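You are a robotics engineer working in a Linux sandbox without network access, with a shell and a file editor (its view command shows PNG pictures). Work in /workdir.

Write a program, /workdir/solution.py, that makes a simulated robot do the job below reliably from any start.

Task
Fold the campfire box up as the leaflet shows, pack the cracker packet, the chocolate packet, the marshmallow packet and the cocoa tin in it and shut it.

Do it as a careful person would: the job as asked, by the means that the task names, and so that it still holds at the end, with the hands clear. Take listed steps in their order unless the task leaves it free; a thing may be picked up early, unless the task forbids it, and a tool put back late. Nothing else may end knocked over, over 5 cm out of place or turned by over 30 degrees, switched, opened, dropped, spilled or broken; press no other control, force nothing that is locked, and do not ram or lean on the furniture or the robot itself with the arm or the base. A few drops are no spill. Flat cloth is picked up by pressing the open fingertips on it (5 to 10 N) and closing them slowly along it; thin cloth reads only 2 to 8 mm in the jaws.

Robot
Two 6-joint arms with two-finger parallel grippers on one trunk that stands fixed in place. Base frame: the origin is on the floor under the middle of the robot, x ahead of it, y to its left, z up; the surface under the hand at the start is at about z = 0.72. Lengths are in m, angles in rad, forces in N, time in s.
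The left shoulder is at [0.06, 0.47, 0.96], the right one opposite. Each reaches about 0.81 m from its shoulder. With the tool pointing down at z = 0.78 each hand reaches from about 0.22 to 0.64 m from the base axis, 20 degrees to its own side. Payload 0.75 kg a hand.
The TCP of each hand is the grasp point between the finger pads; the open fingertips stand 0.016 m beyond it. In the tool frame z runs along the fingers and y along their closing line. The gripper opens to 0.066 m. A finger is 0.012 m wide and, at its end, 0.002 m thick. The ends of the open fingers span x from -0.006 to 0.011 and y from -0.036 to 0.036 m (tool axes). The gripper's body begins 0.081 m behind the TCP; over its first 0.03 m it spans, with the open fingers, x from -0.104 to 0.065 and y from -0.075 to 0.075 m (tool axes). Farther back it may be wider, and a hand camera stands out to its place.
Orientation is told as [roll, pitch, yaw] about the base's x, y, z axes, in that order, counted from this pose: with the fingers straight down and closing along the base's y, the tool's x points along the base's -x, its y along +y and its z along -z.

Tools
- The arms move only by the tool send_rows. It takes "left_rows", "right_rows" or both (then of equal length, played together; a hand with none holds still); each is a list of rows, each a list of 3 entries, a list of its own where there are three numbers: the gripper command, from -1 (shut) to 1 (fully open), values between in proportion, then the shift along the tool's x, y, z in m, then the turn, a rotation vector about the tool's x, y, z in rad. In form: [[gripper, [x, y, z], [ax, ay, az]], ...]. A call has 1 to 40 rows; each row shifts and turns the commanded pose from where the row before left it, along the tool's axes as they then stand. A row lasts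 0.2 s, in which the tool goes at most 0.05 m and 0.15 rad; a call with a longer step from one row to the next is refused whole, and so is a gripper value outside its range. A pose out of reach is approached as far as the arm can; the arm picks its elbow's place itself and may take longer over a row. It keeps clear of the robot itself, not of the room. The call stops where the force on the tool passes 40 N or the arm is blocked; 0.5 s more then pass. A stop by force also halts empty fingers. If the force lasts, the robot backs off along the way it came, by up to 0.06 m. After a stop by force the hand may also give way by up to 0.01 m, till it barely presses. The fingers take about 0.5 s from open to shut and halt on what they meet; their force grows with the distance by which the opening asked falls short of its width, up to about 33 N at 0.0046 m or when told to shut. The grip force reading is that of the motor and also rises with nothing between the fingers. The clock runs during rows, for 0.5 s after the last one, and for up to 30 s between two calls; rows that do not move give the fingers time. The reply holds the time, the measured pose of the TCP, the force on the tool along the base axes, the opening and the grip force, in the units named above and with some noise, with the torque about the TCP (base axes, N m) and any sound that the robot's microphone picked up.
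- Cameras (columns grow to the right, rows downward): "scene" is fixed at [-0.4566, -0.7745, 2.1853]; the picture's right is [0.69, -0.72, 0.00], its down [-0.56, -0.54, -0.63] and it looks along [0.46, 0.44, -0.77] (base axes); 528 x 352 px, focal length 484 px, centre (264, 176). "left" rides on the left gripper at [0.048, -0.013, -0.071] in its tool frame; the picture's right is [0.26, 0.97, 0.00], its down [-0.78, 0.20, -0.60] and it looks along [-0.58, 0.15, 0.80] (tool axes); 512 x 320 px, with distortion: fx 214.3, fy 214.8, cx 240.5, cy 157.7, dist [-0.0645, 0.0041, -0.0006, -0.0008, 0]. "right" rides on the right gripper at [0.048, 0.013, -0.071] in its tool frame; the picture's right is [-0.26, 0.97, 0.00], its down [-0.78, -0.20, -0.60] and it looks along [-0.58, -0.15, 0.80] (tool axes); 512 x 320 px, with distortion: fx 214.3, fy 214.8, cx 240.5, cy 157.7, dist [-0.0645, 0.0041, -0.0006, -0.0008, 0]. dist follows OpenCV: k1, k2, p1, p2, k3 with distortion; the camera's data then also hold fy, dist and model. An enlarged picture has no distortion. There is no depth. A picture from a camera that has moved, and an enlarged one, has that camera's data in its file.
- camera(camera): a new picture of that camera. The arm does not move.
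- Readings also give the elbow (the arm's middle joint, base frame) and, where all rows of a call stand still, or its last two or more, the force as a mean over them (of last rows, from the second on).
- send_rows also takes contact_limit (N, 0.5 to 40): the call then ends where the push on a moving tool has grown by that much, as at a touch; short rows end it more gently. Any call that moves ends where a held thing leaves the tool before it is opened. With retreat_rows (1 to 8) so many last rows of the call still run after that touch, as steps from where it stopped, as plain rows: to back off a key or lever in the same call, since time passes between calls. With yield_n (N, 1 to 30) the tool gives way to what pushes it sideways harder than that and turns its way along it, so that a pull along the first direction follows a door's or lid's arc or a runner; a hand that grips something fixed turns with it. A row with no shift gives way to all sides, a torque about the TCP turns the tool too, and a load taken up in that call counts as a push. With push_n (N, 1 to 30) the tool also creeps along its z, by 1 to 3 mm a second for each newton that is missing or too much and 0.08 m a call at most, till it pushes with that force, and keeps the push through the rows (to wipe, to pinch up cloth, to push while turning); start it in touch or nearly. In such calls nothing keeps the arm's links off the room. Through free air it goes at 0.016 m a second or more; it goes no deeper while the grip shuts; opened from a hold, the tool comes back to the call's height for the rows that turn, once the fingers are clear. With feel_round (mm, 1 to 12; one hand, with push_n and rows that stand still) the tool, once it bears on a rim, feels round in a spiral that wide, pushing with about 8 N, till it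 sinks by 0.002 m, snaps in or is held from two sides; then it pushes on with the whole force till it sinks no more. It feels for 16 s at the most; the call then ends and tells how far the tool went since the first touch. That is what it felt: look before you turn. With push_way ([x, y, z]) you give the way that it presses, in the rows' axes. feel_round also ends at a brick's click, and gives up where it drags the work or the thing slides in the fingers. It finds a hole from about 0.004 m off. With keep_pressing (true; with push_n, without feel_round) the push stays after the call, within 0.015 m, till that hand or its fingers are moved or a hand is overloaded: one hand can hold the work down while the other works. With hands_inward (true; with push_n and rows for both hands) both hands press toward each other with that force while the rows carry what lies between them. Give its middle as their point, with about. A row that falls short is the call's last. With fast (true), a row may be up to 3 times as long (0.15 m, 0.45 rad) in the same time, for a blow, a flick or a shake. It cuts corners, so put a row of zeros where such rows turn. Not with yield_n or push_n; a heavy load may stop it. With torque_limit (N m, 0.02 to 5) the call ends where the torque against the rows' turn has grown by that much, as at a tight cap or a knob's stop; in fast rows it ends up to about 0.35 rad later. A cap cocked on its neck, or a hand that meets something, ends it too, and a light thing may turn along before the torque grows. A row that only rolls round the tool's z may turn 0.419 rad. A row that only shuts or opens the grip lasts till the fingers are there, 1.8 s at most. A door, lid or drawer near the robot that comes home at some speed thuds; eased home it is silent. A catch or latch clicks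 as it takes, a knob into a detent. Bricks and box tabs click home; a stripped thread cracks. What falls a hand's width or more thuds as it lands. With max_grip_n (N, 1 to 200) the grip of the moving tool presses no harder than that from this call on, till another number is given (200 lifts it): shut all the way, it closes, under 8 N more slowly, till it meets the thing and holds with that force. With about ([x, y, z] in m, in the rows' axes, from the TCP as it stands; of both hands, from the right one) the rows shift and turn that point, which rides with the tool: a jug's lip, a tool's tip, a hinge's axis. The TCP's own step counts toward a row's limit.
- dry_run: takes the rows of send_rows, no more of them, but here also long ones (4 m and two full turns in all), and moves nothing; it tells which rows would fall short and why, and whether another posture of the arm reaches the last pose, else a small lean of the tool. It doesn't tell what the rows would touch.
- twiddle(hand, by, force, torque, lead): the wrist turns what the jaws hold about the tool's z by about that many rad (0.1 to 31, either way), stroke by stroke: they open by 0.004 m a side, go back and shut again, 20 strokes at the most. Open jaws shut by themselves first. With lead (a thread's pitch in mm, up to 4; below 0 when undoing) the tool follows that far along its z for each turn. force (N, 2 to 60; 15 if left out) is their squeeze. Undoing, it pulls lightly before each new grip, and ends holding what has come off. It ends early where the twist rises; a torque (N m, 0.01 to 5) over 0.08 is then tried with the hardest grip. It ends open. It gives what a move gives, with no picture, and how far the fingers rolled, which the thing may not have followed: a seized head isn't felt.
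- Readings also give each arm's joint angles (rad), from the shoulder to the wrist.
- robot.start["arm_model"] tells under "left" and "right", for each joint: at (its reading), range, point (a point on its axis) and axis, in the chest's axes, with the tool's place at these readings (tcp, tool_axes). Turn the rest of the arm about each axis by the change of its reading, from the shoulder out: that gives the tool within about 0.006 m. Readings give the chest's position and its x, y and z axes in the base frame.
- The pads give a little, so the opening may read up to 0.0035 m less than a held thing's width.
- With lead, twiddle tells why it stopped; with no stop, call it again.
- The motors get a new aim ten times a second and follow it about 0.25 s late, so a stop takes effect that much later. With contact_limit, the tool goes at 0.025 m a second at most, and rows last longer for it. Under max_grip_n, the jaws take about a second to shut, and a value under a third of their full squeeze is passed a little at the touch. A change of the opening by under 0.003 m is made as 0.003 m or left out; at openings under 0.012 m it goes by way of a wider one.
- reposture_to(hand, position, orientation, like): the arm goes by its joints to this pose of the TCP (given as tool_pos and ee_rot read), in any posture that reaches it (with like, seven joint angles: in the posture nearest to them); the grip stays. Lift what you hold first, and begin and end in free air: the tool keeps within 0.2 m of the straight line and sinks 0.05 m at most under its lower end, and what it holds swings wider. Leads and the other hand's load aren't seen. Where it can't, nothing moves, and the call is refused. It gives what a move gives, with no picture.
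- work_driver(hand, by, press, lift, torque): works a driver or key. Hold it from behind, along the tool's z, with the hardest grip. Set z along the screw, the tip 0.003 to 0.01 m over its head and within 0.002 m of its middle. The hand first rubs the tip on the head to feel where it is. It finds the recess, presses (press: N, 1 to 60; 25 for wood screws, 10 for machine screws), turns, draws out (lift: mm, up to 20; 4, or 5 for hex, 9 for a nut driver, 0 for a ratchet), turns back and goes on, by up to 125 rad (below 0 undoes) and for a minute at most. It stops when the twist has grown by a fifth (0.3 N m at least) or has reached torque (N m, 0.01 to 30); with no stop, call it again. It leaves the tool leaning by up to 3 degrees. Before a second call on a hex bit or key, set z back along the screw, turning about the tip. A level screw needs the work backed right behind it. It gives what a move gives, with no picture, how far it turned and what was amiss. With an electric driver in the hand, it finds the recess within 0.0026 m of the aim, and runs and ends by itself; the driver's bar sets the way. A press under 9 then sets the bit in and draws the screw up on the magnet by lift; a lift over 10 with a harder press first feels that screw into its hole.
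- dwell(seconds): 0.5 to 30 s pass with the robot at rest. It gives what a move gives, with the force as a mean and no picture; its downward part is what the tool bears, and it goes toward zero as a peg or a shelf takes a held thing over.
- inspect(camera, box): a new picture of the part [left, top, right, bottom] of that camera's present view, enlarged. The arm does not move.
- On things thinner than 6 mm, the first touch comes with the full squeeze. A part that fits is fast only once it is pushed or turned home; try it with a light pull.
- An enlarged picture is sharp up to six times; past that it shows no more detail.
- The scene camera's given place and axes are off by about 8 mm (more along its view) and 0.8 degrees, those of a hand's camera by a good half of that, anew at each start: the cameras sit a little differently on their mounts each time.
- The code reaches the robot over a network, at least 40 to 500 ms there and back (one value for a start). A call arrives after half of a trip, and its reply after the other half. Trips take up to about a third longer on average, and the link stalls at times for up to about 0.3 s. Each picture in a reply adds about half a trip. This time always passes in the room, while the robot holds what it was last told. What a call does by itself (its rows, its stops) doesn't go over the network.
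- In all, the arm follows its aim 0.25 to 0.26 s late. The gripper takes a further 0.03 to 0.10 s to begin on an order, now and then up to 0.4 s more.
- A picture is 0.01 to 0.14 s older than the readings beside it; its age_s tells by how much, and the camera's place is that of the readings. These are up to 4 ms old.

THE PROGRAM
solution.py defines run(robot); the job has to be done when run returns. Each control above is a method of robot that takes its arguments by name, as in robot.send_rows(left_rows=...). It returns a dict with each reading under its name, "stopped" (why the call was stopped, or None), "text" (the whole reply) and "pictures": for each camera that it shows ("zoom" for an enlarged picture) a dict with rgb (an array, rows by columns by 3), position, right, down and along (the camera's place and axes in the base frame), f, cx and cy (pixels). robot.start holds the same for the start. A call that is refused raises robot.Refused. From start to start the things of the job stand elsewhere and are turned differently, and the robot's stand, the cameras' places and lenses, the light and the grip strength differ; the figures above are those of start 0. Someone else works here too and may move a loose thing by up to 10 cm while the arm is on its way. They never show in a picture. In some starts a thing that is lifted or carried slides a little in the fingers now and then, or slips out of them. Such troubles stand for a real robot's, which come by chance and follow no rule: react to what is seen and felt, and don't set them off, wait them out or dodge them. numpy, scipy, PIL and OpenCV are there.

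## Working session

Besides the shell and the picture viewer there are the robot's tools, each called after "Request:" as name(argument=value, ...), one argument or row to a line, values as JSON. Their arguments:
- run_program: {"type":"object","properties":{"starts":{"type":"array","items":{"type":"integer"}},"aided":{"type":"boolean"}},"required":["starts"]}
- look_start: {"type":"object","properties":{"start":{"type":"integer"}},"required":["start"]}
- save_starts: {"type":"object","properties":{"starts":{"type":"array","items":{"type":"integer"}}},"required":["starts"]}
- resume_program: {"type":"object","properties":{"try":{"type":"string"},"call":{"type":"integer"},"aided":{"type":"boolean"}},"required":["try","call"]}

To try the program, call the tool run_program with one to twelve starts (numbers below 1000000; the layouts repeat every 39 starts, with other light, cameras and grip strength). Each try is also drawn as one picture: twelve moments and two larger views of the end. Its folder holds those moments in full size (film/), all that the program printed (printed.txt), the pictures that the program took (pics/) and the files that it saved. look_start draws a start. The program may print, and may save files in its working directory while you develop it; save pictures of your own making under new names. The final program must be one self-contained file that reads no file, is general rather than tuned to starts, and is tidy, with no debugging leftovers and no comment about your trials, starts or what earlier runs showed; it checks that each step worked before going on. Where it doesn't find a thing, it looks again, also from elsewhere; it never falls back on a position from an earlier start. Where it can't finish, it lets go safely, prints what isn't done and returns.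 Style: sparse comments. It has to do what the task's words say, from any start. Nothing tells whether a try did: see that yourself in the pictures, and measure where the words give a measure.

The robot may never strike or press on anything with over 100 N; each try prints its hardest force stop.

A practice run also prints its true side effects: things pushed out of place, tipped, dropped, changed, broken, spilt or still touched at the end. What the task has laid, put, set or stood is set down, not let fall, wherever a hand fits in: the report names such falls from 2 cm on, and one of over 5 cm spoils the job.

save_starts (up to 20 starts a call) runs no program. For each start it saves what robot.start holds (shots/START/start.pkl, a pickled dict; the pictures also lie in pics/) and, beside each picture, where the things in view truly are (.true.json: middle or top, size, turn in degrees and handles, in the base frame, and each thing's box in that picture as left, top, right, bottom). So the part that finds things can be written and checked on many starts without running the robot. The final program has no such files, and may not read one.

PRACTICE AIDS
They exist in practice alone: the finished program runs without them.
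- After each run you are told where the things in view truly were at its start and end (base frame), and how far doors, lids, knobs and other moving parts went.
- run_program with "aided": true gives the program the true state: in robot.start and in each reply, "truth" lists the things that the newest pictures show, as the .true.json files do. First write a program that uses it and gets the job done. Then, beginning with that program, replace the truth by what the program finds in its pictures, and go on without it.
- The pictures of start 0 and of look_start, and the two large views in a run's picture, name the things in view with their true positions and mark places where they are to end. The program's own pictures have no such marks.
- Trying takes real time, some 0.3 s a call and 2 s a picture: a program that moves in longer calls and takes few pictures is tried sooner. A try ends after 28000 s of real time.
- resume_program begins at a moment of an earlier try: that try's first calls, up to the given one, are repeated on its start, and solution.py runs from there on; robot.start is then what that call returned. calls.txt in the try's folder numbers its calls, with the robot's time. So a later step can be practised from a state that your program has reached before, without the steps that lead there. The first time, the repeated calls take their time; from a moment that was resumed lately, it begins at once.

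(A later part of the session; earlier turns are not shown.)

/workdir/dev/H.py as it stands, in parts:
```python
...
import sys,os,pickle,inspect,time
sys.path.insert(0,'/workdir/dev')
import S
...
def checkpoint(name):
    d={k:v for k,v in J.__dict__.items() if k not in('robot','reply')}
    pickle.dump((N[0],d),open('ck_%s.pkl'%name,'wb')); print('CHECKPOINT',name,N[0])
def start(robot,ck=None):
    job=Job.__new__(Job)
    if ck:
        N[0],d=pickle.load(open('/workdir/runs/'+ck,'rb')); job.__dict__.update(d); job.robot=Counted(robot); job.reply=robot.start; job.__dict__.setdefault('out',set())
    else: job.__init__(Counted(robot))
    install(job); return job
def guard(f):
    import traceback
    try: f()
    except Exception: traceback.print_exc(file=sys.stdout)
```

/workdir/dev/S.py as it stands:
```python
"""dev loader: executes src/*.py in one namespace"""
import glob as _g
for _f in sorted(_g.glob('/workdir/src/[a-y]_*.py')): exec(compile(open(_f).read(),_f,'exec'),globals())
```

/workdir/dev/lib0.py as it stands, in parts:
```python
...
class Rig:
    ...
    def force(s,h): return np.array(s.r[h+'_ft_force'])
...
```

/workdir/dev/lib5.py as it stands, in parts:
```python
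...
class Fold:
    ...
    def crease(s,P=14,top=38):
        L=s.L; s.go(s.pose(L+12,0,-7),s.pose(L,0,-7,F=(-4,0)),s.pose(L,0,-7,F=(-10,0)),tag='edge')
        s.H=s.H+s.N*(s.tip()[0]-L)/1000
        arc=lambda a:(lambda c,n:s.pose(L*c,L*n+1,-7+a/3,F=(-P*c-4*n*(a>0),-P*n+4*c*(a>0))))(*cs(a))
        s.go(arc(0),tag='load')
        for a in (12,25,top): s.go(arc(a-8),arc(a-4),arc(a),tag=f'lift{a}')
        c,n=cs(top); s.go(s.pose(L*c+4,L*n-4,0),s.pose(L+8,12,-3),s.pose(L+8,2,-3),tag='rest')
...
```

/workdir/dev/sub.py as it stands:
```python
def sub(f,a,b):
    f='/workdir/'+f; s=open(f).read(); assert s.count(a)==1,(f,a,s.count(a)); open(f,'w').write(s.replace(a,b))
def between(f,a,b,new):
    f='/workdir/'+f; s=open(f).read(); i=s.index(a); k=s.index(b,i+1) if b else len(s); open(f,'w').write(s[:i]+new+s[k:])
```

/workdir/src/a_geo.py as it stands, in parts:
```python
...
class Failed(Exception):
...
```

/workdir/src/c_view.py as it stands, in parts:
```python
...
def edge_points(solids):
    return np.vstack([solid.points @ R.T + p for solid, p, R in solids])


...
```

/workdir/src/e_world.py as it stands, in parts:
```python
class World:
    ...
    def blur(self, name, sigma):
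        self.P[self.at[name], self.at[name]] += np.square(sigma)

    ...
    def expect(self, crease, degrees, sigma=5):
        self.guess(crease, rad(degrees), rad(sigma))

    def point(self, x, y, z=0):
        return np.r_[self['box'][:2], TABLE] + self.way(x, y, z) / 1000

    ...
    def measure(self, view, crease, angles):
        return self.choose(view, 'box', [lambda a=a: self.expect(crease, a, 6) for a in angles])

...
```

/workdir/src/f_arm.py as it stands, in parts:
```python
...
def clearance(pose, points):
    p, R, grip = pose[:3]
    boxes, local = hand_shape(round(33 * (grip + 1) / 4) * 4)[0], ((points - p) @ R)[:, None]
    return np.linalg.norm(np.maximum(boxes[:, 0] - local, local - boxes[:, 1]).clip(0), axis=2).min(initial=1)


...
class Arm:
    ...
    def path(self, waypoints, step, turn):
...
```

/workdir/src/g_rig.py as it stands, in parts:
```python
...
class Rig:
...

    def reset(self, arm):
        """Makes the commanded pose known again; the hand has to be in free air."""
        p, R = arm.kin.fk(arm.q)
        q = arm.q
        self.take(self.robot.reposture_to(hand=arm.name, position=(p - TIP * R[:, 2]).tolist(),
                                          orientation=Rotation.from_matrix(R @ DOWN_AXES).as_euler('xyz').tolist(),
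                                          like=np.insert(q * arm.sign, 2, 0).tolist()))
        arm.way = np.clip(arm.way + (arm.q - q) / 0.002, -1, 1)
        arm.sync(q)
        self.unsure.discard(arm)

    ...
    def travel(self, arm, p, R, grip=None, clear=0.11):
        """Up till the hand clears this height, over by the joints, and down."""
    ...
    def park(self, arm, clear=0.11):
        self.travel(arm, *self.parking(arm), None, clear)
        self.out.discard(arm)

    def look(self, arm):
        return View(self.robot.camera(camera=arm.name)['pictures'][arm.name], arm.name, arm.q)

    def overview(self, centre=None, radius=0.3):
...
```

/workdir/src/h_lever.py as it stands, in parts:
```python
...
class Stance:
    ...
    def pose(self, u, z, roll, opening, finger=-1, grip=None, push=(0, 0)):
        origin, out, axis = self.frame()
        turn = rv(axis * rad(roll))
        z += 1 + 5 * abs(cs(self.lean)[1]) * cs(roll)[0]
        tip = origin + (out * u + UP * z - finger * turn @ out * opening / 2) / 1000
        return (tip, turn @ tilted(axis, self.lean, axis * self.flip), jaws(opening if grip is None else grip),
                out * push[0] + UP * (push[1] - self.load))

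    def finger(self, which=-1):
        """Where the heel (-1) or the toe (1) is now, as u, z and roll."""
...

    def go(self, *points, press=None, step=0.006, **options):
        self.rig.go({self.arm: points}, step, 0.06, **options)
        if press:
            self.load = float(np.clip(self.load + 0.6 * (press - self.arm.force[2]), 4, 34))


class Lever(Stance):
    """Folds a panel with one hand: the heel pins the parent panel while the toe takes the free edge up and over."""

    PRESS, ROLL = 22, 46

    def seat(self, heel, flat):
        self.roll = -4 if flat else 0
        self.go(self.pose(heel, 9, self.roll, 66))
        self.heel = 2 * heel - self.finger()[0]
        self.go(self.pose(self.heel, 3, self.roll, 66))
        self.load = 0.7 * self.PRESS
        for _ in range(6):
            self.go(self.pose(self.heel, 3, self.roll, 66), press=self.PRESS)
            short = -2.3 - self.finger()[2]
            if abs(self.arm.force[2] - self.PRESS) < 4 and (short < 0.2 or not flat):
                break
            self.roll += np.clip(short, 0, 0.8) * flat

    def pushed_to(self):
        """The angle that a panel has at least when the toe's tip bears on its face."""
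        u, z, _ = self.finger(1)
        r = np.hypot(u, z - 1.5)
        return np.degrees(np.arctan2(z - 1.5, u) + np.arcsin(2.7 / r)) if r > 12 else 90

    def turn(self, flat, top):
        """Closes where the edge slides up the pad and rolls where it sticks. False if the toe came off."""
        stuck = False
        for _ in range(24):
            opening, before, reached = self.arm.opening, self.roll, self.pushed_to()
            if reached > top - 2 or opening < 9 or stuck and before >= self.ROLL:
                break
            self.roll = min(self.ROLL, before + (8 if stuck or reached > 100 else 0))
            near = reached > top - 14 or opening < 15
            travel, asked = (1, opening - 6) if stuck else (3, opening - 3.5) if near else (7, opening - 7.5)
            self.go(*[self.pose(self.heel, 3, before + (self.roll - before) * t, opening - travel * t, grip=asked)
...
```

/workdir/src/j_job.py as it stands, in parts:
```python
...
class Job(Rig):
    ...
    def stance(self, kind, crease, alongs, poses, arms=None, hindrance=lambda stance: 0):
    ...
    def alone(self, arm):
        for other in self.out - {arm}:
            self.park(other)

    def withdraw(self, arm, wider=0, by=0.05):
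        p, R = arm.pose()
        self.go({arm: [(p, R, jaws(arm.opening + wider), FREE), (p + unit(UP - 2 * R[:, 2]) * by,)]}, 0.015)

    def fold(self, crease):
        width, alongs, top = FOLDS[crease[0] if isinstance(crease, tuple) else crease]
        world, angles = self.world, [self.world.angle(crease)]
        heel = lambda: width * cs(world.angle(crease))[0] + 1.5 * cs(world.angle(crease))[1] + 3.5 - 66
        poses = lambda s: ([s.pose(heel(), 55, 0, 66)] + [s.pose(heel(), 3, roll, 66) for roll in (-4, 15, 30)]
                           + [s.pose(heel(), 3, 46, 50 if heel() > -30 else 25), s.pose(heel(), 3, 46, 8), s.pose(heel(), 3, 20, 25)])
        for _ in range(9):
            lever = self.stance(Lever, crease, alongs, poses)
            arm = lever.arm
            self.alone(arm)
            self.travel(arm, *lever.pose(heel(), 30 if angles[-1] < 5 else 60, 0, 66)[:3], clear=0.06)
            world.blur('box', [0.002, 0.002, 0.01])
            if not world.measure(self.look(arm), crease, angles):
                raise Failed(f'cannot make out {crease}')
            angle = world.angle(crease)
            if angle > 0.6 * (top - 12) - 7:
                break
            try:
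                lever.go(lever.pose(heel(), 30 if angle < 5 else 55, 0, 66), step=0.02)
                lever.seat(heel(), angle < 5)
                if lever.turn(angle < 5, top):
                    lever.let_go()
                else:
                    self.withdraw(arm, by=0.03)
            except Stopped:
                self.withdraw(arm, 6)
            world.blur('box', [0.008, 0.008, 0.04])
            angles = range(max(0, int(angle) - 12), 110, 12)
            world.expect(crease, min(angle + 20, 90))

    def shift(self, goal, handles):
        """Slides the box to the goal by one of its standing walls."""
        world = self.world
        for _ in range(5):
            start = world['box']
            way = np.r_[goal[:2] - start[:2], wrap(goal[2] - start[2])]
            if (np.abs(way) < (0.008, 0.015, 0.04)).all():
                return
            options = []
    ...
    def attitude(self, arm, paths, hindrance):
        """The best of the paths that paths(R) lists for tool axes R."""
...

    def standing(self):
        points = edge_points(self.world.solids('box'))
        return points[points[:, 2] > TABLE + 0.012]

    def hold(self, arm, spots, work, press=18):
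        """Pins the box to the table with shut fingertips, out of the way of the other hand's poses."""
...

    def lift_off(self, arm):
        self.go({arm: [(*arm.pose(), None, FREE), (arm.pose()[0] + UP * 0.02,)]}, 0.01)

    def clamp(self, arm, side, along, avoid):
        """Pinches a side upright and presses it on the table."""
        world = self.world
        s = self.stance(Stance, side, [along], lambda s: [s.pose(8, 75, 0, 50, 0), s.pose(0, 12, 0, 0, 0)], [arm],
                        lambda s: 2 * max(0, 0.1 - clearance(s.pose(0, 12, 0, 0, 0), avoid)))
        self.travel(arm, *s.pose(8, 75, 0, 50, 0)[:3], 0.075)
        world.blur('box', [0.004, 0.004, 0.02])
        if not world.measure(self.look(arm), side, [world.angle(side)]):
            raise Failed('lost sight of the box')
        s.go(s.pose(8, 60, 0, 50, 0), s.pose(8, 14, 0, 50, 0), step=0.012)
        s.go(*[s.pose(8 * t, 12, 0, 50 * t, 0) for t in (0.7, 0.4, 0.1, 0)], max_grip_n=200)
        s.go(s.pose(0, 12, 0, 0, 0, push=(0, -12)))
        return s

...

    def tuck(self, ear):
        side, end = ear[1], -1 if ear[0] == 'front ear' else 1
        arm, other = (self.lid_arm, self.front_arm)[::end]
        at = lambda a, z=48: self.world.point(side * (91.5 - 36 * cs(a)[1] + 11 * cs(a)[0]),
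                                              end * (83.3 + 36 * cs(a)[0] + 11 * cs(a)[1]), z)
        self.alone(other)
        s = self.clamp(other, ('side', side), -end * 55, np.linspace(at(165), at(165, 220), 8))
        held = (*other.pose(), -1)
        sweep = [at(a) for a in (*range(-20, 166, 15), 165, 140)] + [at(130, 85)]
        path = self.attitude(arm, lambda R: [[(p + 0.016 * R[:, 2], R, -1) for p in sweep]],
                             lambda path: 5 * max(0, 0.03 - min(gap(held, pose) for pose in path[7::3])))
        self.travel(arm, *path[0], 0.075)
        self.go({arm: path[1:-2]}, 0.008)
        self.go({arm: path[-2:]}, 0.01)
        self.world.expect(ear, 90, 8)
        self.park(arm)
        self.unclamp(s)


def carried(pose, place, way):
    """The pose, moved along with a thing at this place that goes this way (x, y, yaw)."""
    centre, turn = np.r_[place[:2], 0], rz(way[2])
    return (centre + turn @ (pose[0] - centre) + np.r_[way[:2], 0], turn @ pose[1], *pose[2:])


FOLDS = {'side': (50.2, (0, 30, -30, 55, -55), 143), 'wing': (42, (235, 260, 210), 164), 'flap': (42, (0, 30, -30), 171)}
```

```bash
cd /workdir; dev/o
```

```text
#296 528 travel:park r[-322 -195 232] e[-0.0 1.2 1.8] F[0 7 1] o27 lbe=-1 lfe=-1 ls=73 b[3 -1 0]  
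#297 528 travel:clamp l[-105 584 209] e[-3.7 0.6 -0.9] F[0 -0 -0] o66 lbe=-1 lfe=-1 ls=73 b[3 -1 0]  
#299 535 travel:clamp l[-100 54 79] e[-0.6 -1.3 -0.1] F[-5 5 3] o50 lbe=-1 lfe=-1 ls=73 rs=66 b[3 -1 0]  
  VIEW 300 left ok n32 0.89 ls=74 rs=67 | lbe=-1 lfe=-1 ls=73 rs=66 b[4 2 -0]
#301 538 clamp l[-100 55 16] e[-0.3 0.5 -1.4] F[-3 5 4] o50 lbe=-1 lfe=-1 ls=73 rs=66 b[4 2 -0]  
#302 539 clamp l[-93 55 15] e[-1.5 -0.3 -0.7] F[-4 4 3] o2 lbe=-1 lfe=-1 ls=90 rs=66 b[2 2 -0]  
#303 541 clamp l[-93 54 15] e[-1.0 -0.6 -0.8] F[-2 2 16] o2 lbe=-1 lfe=-1 ls=90 rs=66 b[2 1 -0]  
#304 545 travel:tuck r[-115 -113 32] e[-0.4 0.2 0.0] F[1 1 2] o0 lbe=-1 lfe=-1 ls=90 rs=66 b[3 1 -0]  
#305 550 tuck r[-69 -53 32] e[3.0 -1.5 0.1] F[-3 -8 3] o0 lbe=-1 lfe=159 ls=90 rs=66 b[3 2 1]  
#306 552 tuck r[-58 -69 67] e[-0.9 -0.1 -2.1] F[3 5 -4] o0 lbe=-1 lfe=82 ls=90 rs=66 b[3 2 1]  
#307 556 travel:park r[-323 -188 232] e[0.6 1.4 1.8] F[0 6 1] o0 lbe=-1 lfe=81 ls=90 rs=66 b[3 2 1]  
#308 560 unclamp l[-100 55 72] e[-0.9 0.5 -1.3] F[3 -3 -5] o50 lbe=-1 lfe=81 ls=74 rs=66 b[5 1 -0]  
lbe=-1 lfe=81 ls=74 rs=66
#310 563 travel:clamp l[101 56 78] e[1.3 0.8 -0.3] F[-11 5 2] o50 lbe=-1 lfe=81 ls=74 rs=66 b[5 1 -0]  
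  VIEW 311 left ok n59 0.98 ls=74 lfe=90 rs=65 | lbe=-1 lfe=81 ls=74 rs=66 b[4 1 0]
#312 565 clamp l[100 56 17] e[0.4 0.7 -1.0] F[-8 6 5] o50 lbe=-1 lfe=81 ls=74 rs=66 b[4 1 0]  
#313 567 clamp l[92 56 14] e[0.6 0.8 -1.3] F[7 -5 -0] o2 lbe=-1 lfe=81 ls=74 rs=89 b[5 1 0]  
#314 568 clamp l[92 56 13] e[0.1 1.5 -2.2] F[-4 2 15] o2 lbe=-1 lfe=81 ls=74 rs=90 b[4 1 1]  
#315 574 travel:tuck r[114 -114 31] e[-0.0 -1.0 -1.3] F[2 0 3] o0 lfe=81 rs=90 b[4 1 1]  
#316 580 tuck r[74 -56 31] e[2.2 -4.3 -0.7] F[-12 -15 5] o0 lfe=81 rfe=172 rs=89 b[5 1 1]  
#317 581 tuck r[57 -67 67] e[-0.1 1.3 -2.0] F[10 11 -3] o0 lfe=81 ls=74 rfe=90 rs=89 b[5 1 1]  
#318 586 travel:park r[-323 -189 231] e[0.8 1.4 1.4] F[0 6 1] o0 lbe=-1 lfe=81 ls=74 rfe=89 rs=89 b[5 1 1]  
#319 590 unclamp l[101 55 73] e[1.4 -0.3 -0.2] F[9 -6 -5] o50 lbe=-1 lfe=81 ls=74 rfe=89 rs=68 b[-0 0 1]  
lbe=-1 lfe=81 ls=74 rfe=89 rs=68
#321 596 travel:park l[-93 591 212] e[1.4 0.9 1.9] F[6 2 1] o50 lbe=-1 lfe=81 ls=74 b[-0 0 1]  
#323 608 travel:clamp r[100 -56 78] e[0.3 -0.7 -0.4] F[-8 -7 3] o50 lfe=81 ls=74 rfe=89 rs=68 b[-0 0 1]  
  VIEW 324 right ok n65 0.98 ls=74 lfe=90 rs=68 rfe=93 | lfe=81 ls=74 rfe=89 rs=68 b[4 -0 0]
#325 610 clamp r[102 -53 20] e[2.1 1.8 2.0] F[-3 -2 4] o50 lfe=81 ls=74 rfe=52 rs=68 b[4 -0 0]  
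#326 612 clamp r[93 -56 15] e[1.3 -0.6 -0.8] F[10 7 -0] o2 lbe=-1 lfe=81 ls=74 rfe=13 rs=89 b[5 -1 0]  
#327 613 clamp r[93 -55 14] e[1.1 -0.4 -1.4] F[4 3 15] o2 lbe=-1 lfe=81 ls=74 rfe=13 rs=90 b[5 -1 0]  
#328 619 travel:tuck l[111 111 32] e[-3.2 -2.4 -0.3] F[2 -2 2] o0 lfe=81 rfe=13 rs=90 b[5 -1 0]  
#329 625 tuck l[73 53 32] e[0.9 2.0 0.4] F[-12 14 2] o0 lbe=-1 lfe=81 ls=74 rbe=165 rfe=12 rs=90 b[5 -1 0]  
#330 627 tuck l[56 67 68] e[-0.8 -1.2 -1.0] F[11 -12 -3] o0 lbe=-1 lfe=81 ls=74 rbe=85 rfe=12 rs=90 b[5 -1 0]  
#331 632 travel:park l[-84 591 212] e[-0.7 0.6 2.2] F[5 2 2] o0 lbe=-1 lfe=81 ls=74 rbe=84 rfe=12 rs=90 b[5 -1 0]  
#332 636 unclamp r[98 -57 70] e[-1.2 -1.7 -3.2] F[5 4 -5] o50 lfe=81 ls=74 rbe=84 rfe=37 rs=68 b[0 -0 -1]  
lfe=81 ls=74 rbe=84 rfe=37 rs=68
#334 639 travel:clamp r[-100 -54 76] e[-0.3 1.2 -1.3] F[5 6 -3] o50 lbe=-1 lfe=81 ls=74 rbe=84 rfe=37 rs=68 b[0 -0 -1]  
  VIEW 335 right ok n41 0.91 ls=73 lfe=90 rs=68 rfe=93 rbe=90 | lbe=-1 lfe=81 ls=74 rbe=84 rfe=37 rs=68 b[4 -1 -0]
#336 641 clamp r[-101 -56 16] e[-1.7 -0.8 -0.6] F[-2 -3 3] o50 lbe=-1 lfe=70 ls=74 rbe=84 rfe=37 rs=68 b[4 -1 -0]  
#337 643 clamp r[-93 -53 14] e[-1.8 1.6 -0.3] F[-4 -5 4] o2 lbe=-1 lfe=44 ls=89 rbe=84 rfe=38 rs=67 b[4 -1 -0]  
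#338 644 clamp r[-94 -53 14] e[-2.0 1.8 -0.6] F[-2 0 12] o2 lbe=-1 lfe=43 ls=89 rbe=84 rfe=38 rs=67 b[4 -1 -0]  
#339 650 travel:tuck l[-115 108 33] e[-0.9 -1.7 0.6] F[0 -2 3] o0 lbe=-1 lfe=44 ls=90 rfe=38 b[4 -1 -0]  
#340 655 tuck l[-69 51 32] e[2.8 2.6 -0.7] F[-5 8 1] o0 lbe=162 lfe=43 ls=90 rbe=84 rs=67 b[4 -2 -1]  
#341 657 tuck l[-58 66 69] e[-0.8 0.4 -0.6] F[5 -7 -4] o0 lbe=84 lfe=43 ls=90 rbe=84 b[4 -2 -1]  
#342 662 travel:park l[-84 590 212] e[1.3 0.6 1.6] F[7 2 1] o0 lbe=83 lfe=44 ls=90 rbe=84 rfe=38 rs=67 b[4 -2 -1]  
#343 666 unclamp r[-100 -54 72] e[-0.2 1.2 -0.9] F[0 -1 -5] o50 lbe=83 lfe=63 ls=74 rbe=84 rfe=38 rs=67 b[7 -1 -0]  
lbe=83 lfe=63 ls=74 rbe=84 rfe=38 rs=67
#345 667 travel:park l[-85 590 211] e[0.5 0.6 1.0] F[5 2 -1] o0 lbe=83 lfe=63 ls=74 rbe=84 rfe=38 rs=67 b[7 -1 -0]  
#346 675 travel:park r[-316 -189 232] e[0.0 1.7 1.8] F[1 6 0] o50 lbe=83 lfe=63 ls=74 b[7 -1 -0]  
  VIEW 347 scene ok n230 0.93 ls=73 lfe=90 lbe=90 rs=67 rfe=92 rbe=88 | lbe=83 lfe=63 ls=74 b[4 0 0]
CHECKPOINT ears 347
```

```bash
cd /workdir
python3 - <<'E'
import sys; sys.path.insert(0,'/workdir/dev')
from sub import *
between('src/h_lever.py','    def go(self, *points',None,'''    def go(self, *points, press=None, step=0.006, **options):
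        self.rig.go({self.arm: points}, step, 0.06, **options)
        if press:
            self.load = float(np.clip(self.load + 0.4 * (press - self.arm.force[2]), 0.6 * press, 1.35 * press))


class Lever(Stance):
    """Folds a panel with one hand: the heel pins the parent panel while the toe takes the free edge up and over."""

    def plan(self, width, rest, top):
        """Sets the heel's place and the (roll, opening) steps. Below 32 degrees the edge sticks on the pad."""
        self.rest, self.heel = rest, max(width * cs(rest)[0] + 1.5 * cs(rest)[1] - 62.5, -width - 4)
        self.press, h = (23 if rest < 5 else 18 if rest < 32 else 16), -self.heel
        self.steps = [(roll, 58) for roll in (10, 19, 27, 34 if rest < 5 else 39)]
        if rest >= 32:
            most, self.steps = min(46, np.degrees(np.arcsin(min(1, 0.62 * width / h)))), []
            top = min(top, 180 if h > 0.8 * width else 90 + most)
            for angle in np.linspace(rest, top, int((top - rest) / 11) + 2)[1:]:
                roll = np.clip(min(angle - 60, 20 + 1.5 * (175 - angle)), 0, most)
                c, s = cs(angle - roll)
                edge, tip = width * c + 1.5 * s + h * cs(roll)[0], (h * cs(angle)[1] + 1.5 * cs(angle)[0] + 2) / s
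                self.steps.append((roll, float(np.clip(edge if c > 0 else tip, 12, 66))))

    def outline(self):
        return [self.pose(self.heel, z, roll, opening)
                for z, (roll, opening) in [(55, (0, 66)), (3, (-3, 66)), (3, self.steps[len(self.steps) // 2]),
                                           (3, self.steps[-1]), (3, (self.steps[-1][0], 66))]]

    def seat(self):
        flat = self.rest < 5
        self.roll = -3.5 if flat else 0
        self.go(self.pose(self.heel, 9, self.roll, 66))
        self.aim = 2 * self.heel - self.finger()[0]
        self.go(self.pose(self.aim, 3, self.roll, 66))
        self.load = self.press
        for _ in range(5):
            self.go(self.pose(self.aim, 3, self.roll, 66), press=self.press)
            short = -2.5 - self.finger()[2]
            if abs(self.arm.force[2] - self.press) < 5 and (short < 0.15 or not flat):
                break
            self.roll += np.clip(short, 0, 0.8) * flat

    def move(self, roll, opening, grip, squeeze):
        before, was = self.roll, self.arm.opening
        self.roll = roll
        self.go(*[self.pose(self.aim, 3, before + (roll - before) * t, was + (opening - was) * t, grip=grip) for t in (0.5, 1)],
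                press=self.press, max_grip_n=squeeze)

    def prise(self):
        squeeze = 12 if self.rest < 5 else 9
        for _ in range(4):
            opening = self.arm.opening
            self.move(self.roll, opening - 5, opening - 7.5, squeeze)
            if self.arm.opening > opening - 4.5:
                break
        for roll, _ in self.steps:
            opening = self.arm.opening
            self.move(roll, opening - 1, max(12, opening - 7.5), squeeze)
            if self.rest < 5 and self.arm.opening < opening - 6.5:
                break

    def push(self):
        for roll, opening in self.steps:
            opening = max(opening, self.arm.opening - 11)
            self.move(roll, opening, opening, 14)

    def let_go(self):
        heel, opening, self.load = self.finger()[0], self.arm.opening, 9
        self.go(*[self.pose(heel, 3, self.roll, d) for d in np.linspace(opening, 66, int((66 - opening) / 5) + 2)])
        heel, self.load = self.finger()[0], 0
        self.go(self.pose(heel, 3, self.roll, 66), self.pose(heel, 20, self.roll, 66), step=0.01)
''')
sub('src/g_rig.py','    def reset(self','''    def trace(self, arm, poses, **options):
        """Goes through the poses one by one, leading the arm by as much as its load holds it back."""
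        lead = FREE
        for p, R, grip, *_ in poses:
            self.go({arm: [(p + lead, R, grip)]}, 0.008, **options)
            lead = np.clip(lead + 0.7 * (p - arm.pose()[0]), -0.018, 0.018)

    def reset(self''')
between('src/j_job.py','    def fold(','    def shift(','''    def obstacles(self, *but):
        solids = [solid for name, solid in zip(PANELS, self.world.solids('box')) if name not in but]
        points = edge_points(solids)
        return points[points[:, 2] > TABLE + 0.012]

    def fold(self, crease, enough=None):
        width, alongs, top = FOLDS[crease[0] if isinstance(crease, tuple) else crease]
        world, angles = self.world, [self.world.angle(crease)]
        moving = [crease] + [name for name, panel in PANELS.items() if panel[1] == crease]

        def poses(lever):
            lever.plan(width, world.angle(crease), top)
            return lever.outline()

        for _ in range(9):
            card = self.obstacles(*moving)
            lever = self.stance(Lever, crease, alongs, poses, None, lambda lever: crowding(lever.outline(), card))
            arm = lever.arm
            self.alone(arm)
            self.travel(arm, *lever.pose(lever.heel, 30 if angles[-1] < 5 else 60, 0, 66)[:3], clear=0.07)
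            world.blur('box', [0.002, 0.002, 0.01])
            if not world.measure(self.look(arm), crease, angles):
                raise Failed(f'cannot make out {crease}')
            angle = world.angle(crease)
            if angle > (enough or 0.6 * (top - 12) - 7):
                break
            try:
                lever.plan(width, angle, top)
                lever.go(lever.pose(lever.heel, 30 if angle < 5 else 55, 0, 66), step=0.02)
                lever.seat()
                lever.prise() if angle < 32 else lever.push()
                lever.let_go()
            except Stopped:
                self.withdraw(arm, 66)
            world.blur('box', [0.008, 0.008, 0.04])
            angles = range(max(0, int(angle) - 12), 110, 12)
            world.expect(crease, min(angle + 20, 90))

''')
between('src/j_job.py','    def standing(','    def lift_off','''    def hold(self, arm, spots, work, press=16):
        """Pins the box to the table with shut fingertips, out of the way of the other hand's poses."""
        card = self.obstacles()
        (p, R, _), = self.attitude(arm, lambda R: [[(self.world.point(*spot) + UP * 0.004, R, -1)] for spot in spots],
                                   lambda path: crowding(path, card) + meeting(path[0], work))
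        self.travel(arm, p + UP * 0.01, R, -1, 0.085)
        self.go({arm: [(p, R, -1, -UP * press)]}, 0.005)

''')
between('src/j_job.py','    def clamp(','    def tuck','''    def clamp(self, arm, side, alongs, avoid):
        """Pinches a side upright and presses it on the table."""
        world, card = self.world, self.obstacles(side)
        poses = lambda s: [s.pose(8, 75, 0, 46, 0), s.pose(8, 22, 0, 46, 0), s.pose(0, 20, 0, 0, 0)]
        s = self.stance(Stance, side, alongs, poses, [arm],
                        lambda s: 2 * max(0, 0.09 - clearance(poses(s)[2], avoid)) + crowding(poses(s), card))
        self.travel(arm, *poses(s)[0][:3], 0.075)
        world.blur('box', [0.004, 0.004, 0.02])
        if not world.measure(self.look(arm), side, [world.angle(side)]):
            raise Failed('lost sight of the box')
        s.go(s.pose(8, 60, 0, 46, 0), poses(s)[1], step=0.012)
        s.go(*[s.pose(8 * t, 20, 0, 46 * t, 0) for t in (0.7, 0.4, 0.1, 0)], s.pose(0, 20, 0, 0, 0, push=(0, -12)), max_grip_n=200)
        return s

    def unclamp(self, s):
        s.go(s.pose(0, 20, 0, 0, 0), *[s.pose(8 * t, 22, 0, 46 * t, 0) for t in (0.2, 0.5, 1)], s.pose(8, 70, 0, 46, 0), step=0.012)

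''')
sub('src/j_job.py',"-end * 55, np.linspace","[-end * y for y in (55, 40, 25)], np.linspace")
sub('src/j_job.py',"lambda path: 5 * max(0, 0.03 - min(gap(held, pose) for pose in path[7::3])))","lambda path: meeting(held, path[7::3]) + crowding(path[::3], card))")
sub('src/j_job.py',"        held = (*other.pose(), -1)\n","        held, card = (*other.pose(), -1), self.obstacles(ear, ('side', side))\n")
between('src/j_job.py','        self.unclamp(s)','def carried','''        self.unclamp(s)

    def roll_in(self):
        world, arm = self.world, self.front_arm
        self.fold('top', 8)

        def on_inner(angle, r):
            (c, s), (c2, s2) = cs(angle), cs(angle / 2)
            return -6.8 * s2 - r * s + 2 * c, 51.4 + 6.8 * c2 + r * c + 2 * s

        def poses(s):
            lift = [s.pose(*np.multiply(cs(a), r), -40, 36, 1) for a, r in
                    ((1.5, 116), (2, 98), (8, 93), (17, 88), (28, 85), (41, 84), (54, 84), (67, 84), (80, 84))]
            lift += [s.pose(*on_inner(a, r), -40, 36, 1) for a, r in ((10, 26), (40, 24), (70, 22))]
            swap = [s.pose(*on_inner(70, 22), -8, opening, finger) for opening, finger in ((18, 1), (0, 1), (14, -1), (28, -1), (42, -1))]
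            down = []
            for angle, r, slack, roll in ((85, 24, 12, -14), (105, 27, 7, -12), (125, 30, 3, -8), (142, 32, 0, -3), (158, 33, 0, 0), (172, 34, 0, 0)):
                u, z = on_inner(angle, r)
                down.append(s.pose(u, z, roll, (1.5 + slack - u) / cs(roll)[0]))
            return lift + swap + down

        s = self.stance(Stance, 'front', [0], lambda s: poses(s)[::3], [arm])
        self.park(arm)
        self.hold(self.lid_arm, [(0, 45), (0, 60)], poses(s)[10::3])
        self.travel(arm, *poses(s)[0][:3], 0.06)
        world.see(self.look(arm))
        self.trace(arm, poses(s), max_grip_n=200)
        s.go(s.pose(-3.4, 17, 0, 10, 0, 0))
        return s


def crowding(poses, points):
    return 30 * max(0, 0.009 - min(clearance(pose, points) for pose in poses))


def meeting(pose, others):
    return 5 * max(0, 0.03 - min(gap(pose, other) for other in others))


''')
sub('src/j_job.py',"FOLDS = {","FOLDS = {'top': (54.4, (0,), 90), ")
E
cat > solution.py <<'E'
import sys,os; sys.path.insert(0,'/workdir/dev')
from H import *
def run(robot):
    j=start(robot,'048_start2/ck_mid.pkl'); guard(lambda:job(j))
def job(j):
    for e in (('front ear',-1),('front ear',1),('back ear',1),('back ear',-1)):
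        j.tuck(e)
    for a in j.arms.values(): j.park(a)
    j.world.blur('box',[0.005,0.005,0.03])
    j.world.see(j.overview(j.world.point(0,0),0.25)); checkpoint('ears')
    s=j.roll_in(); j.overview(j.world.point(0,-60),0.12)
    s.go(s.pose(-3.4, 17, 0, 10, 0, 0,push=(0,-12))); 
    s.go(s.pose(-3.4, 17, 0, 30, 0),s.pose(-3.4, 70, 0, 30, 0)); j.look(s.arm); j.lift_off(j.lid_arm)
    for a in j.arms.values(): j.park(a)
    j.overview(j.world.point(0,-20),0.15); print(angles()); checkpoint('front')
E
python3 -c "
import sys; sys.path.insert(0,'/workdir/dev')
from S import *
l=Lever.__new__(Lever)
for w,r,t in ((50.2,36,143),(50.2,70,143),(42,36,164),(42,50,164),(42,72,171),(42,85,175)):
    l.plan(w,r,t); print(w,r,round(l.heel),[(round(a),round(b)) for a,b in l.steps])
"
```

```text
50.2 36 -21 [(0, 57), (0, 50), (6, 47), (16, 47), (26, 45), (36, 43), (46, 41), (46, 33), (46, 25), (46, 16)]
50.2 70 -44 [(20, 66), (31, 64), (41, 59), (45, 52), (45, 44), (45, 35), (45, 27)]
42 36 -28 [(0, 58), (0, 52), (6, 50), (16, 49), (26, 47), (36, 45), (46, 41), (46, 35), (46, 28), (46, 21)]
42 50 -34 [(0, 57), (11, 56), (21, 54), (31, 52), (42, 48), (46, 42), (46, 35), (46, 28), (46, 22), (46, 17), (36, 13)]
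42 72 -46 [(22, 65), (32, 61), (34, 56), (34, 49), (34, 42), (34, 36), (34, 31), (34, 26), (34, 19), (26, 13)]
42 85 -46 [(34, 60), (34, 53), (34, 46), (34, 39), (34, 34), (34, 29), (34, 23), (34, 16), (20, 12)]
```

Request:
resume_program(
  try="048_start2",
  call=295,
  aided=true,
)

```text
start 2: the program ran to its end; ended at 778 s after 99 calls; force stops 1, the hardest at 40 N; side effects: campfire is still touched; campfire inner is still touched; picture: runs/050_start2/film.png
truly, at the start (base frame, m): campfire box middle [0.41, -0.009, 0.721], turned -7.0 degrees; cracker packet middle [0.58, -0.298, 0.734], turned 128.0 degrees; campfire box inside top [0.411, -0.008, 0.723], turned -7.0 degrees; chocolate packet middle [0.45, -0.364, 0.729], turned -122.0 degrees; marshmallow packet middle [0.596, 0.399, 0.734], turned -98.0 degrees; cocoa tin middle [0.402, 0.413, 0.734], turned 51.0 degrees; campfire box lid flap middle [0.448, 0.309, 0.721], turned to 0.0 degrees (shut 90.0, open 0.0); campfire box lid middle [0.436, 0.207, 0.721], turned to 0.0 degrees (shut 90.0, open 0.0); campfire box left lid wing middle [0.331, 0.223, 0.721], turned to 0.0 degrees (shut 90.0, open 0.0); campfire box left front ear middle [0.282, -0.107, 0.721], turned to -0.0 degrees (shut 90.0, open 0.0); campfire box right lid wing middle [0.542, 0.198, 0.721], turned to 0.0 degrees (shut 90.0, open 0.0); campfire box wall top middle [0.394, -0.149, 0.721], turned to -0.0 degrees (shut 90.0, open 0.0); campfire box front wall middle [0.398, -0.12, 0.721], turned to -0.0 degrees (shut 90.0, open 0.0); campfire box inner wall middle [0.391, -0.176, 0.721], turned to -0.0 degrees (shut 90.0, open 0.0); campfire box back wall middle [0.423, 0.102, 0.721],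 turned to -0.0 degrees (shut 90.0, open 0.0); campfire box left side middle [0.295, 0.004, 0.721], turned to 0.0 degrees (shut 90.0, open 0.0)
truly, at the end (base frame, m): campfire box middle [0.393, -0.007, 0.721], turned -1.0 degrees; cracker packet middle [0.58, -0.298, 0.734], turned 128.0 degrees; campfire box inside top [0.393, -0.005, 0.723], turned -1.0 degrees; chocolate packet middle [0.45, -0.364, 0.729], turned -122.0 degrees; marshmallow packet middle [0.596, 0.399, 0.734], turned -98.0 degrees; cocoa tin middle [0.402, 0.413, 0.734], turned 51.0 degrees; campfire box wall top middle [0.392, -0.081, 0.773], turned to 23.1 degrees (shut 90.0, open 0.0); campfire box inner wall middle [0.392, -0.055, 0.781], turned to 41.2 degrees (shut 90.0, open 0.0); campfire box front wall middle [0.392, -0.088, 0.746], turned to 102.5 degrees (shut 90.0, open 0.0); campfire box back wall middle [0.394, 0.105, 0.722], turned to 0.0 degrees (shut 90.0, open 0.0); campfire box right back ear middle [0.469, 0.077, 0.756], turned to 86.9 degrees (shut 90.0, open 0.0); campfire box left back ear middle [0.319, 0.08, 0.755], turned to 83.9 degrees (shut 90.0, open 0.0); campfire box right front ear middle [0.474, -0.071, 0.753], turned to 133.4 degrees (shut 90.0, open 0.0); campfire box left front ear middle [0.31, -0.068, 0.752], turned to 135.8 degrees (shut 90.0, open 0.0); campfire box right side middle [0.494, -0.008, 0.745], turned to 66.7 degrees (shut 90.0, open 0.0); campfire box left side middle [0.292, -0.006, 0.745], turned to 67.9 degrees (shut 90.0, open 0.0)
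truly, parts that move: campfire box lid flap turns from 90 (shut) to 0 (open) degrees: 0 at the start, 0 to 0 on the way, 0 at the end; campfire box lid turns from 90 (shut) to 0 (open) degrees: 0 at the start, -0.1 to 0.1 on the way, -0.1 at the end; campfire box left lid wing turns from 90 (shut) to 0 (open) degrees: 0 at the start, 0 to 0.5 on the way, 0.5 at the end; campfire box left front ear turns from 90 (shut) to 0 (open) degrees: -0 at the start, -1 to 157.3 on the way, 135.8 at the end; campfire box right lid wing turns from 90 (shut) to 0 (open) degrees: 0 at the start, 0 to 0.1 on the way, 0.1 at the end; campfire box wall top turns from 90 (shut) to 0 (open) degrees: -0 at the start, -0 to 23.2 on the way, 23.1 at the end; campfire box front wall turns from 90 (shut) to 0 (open) degrees: -0 at the start, -0.1 to 102.5 on the way, 102.5 at the end; campfire box inner wall turns from 90 (shut) to 0 (open) degrees: -0 at the start, -0 to 45.3 on the way, 41.2 at the end
```

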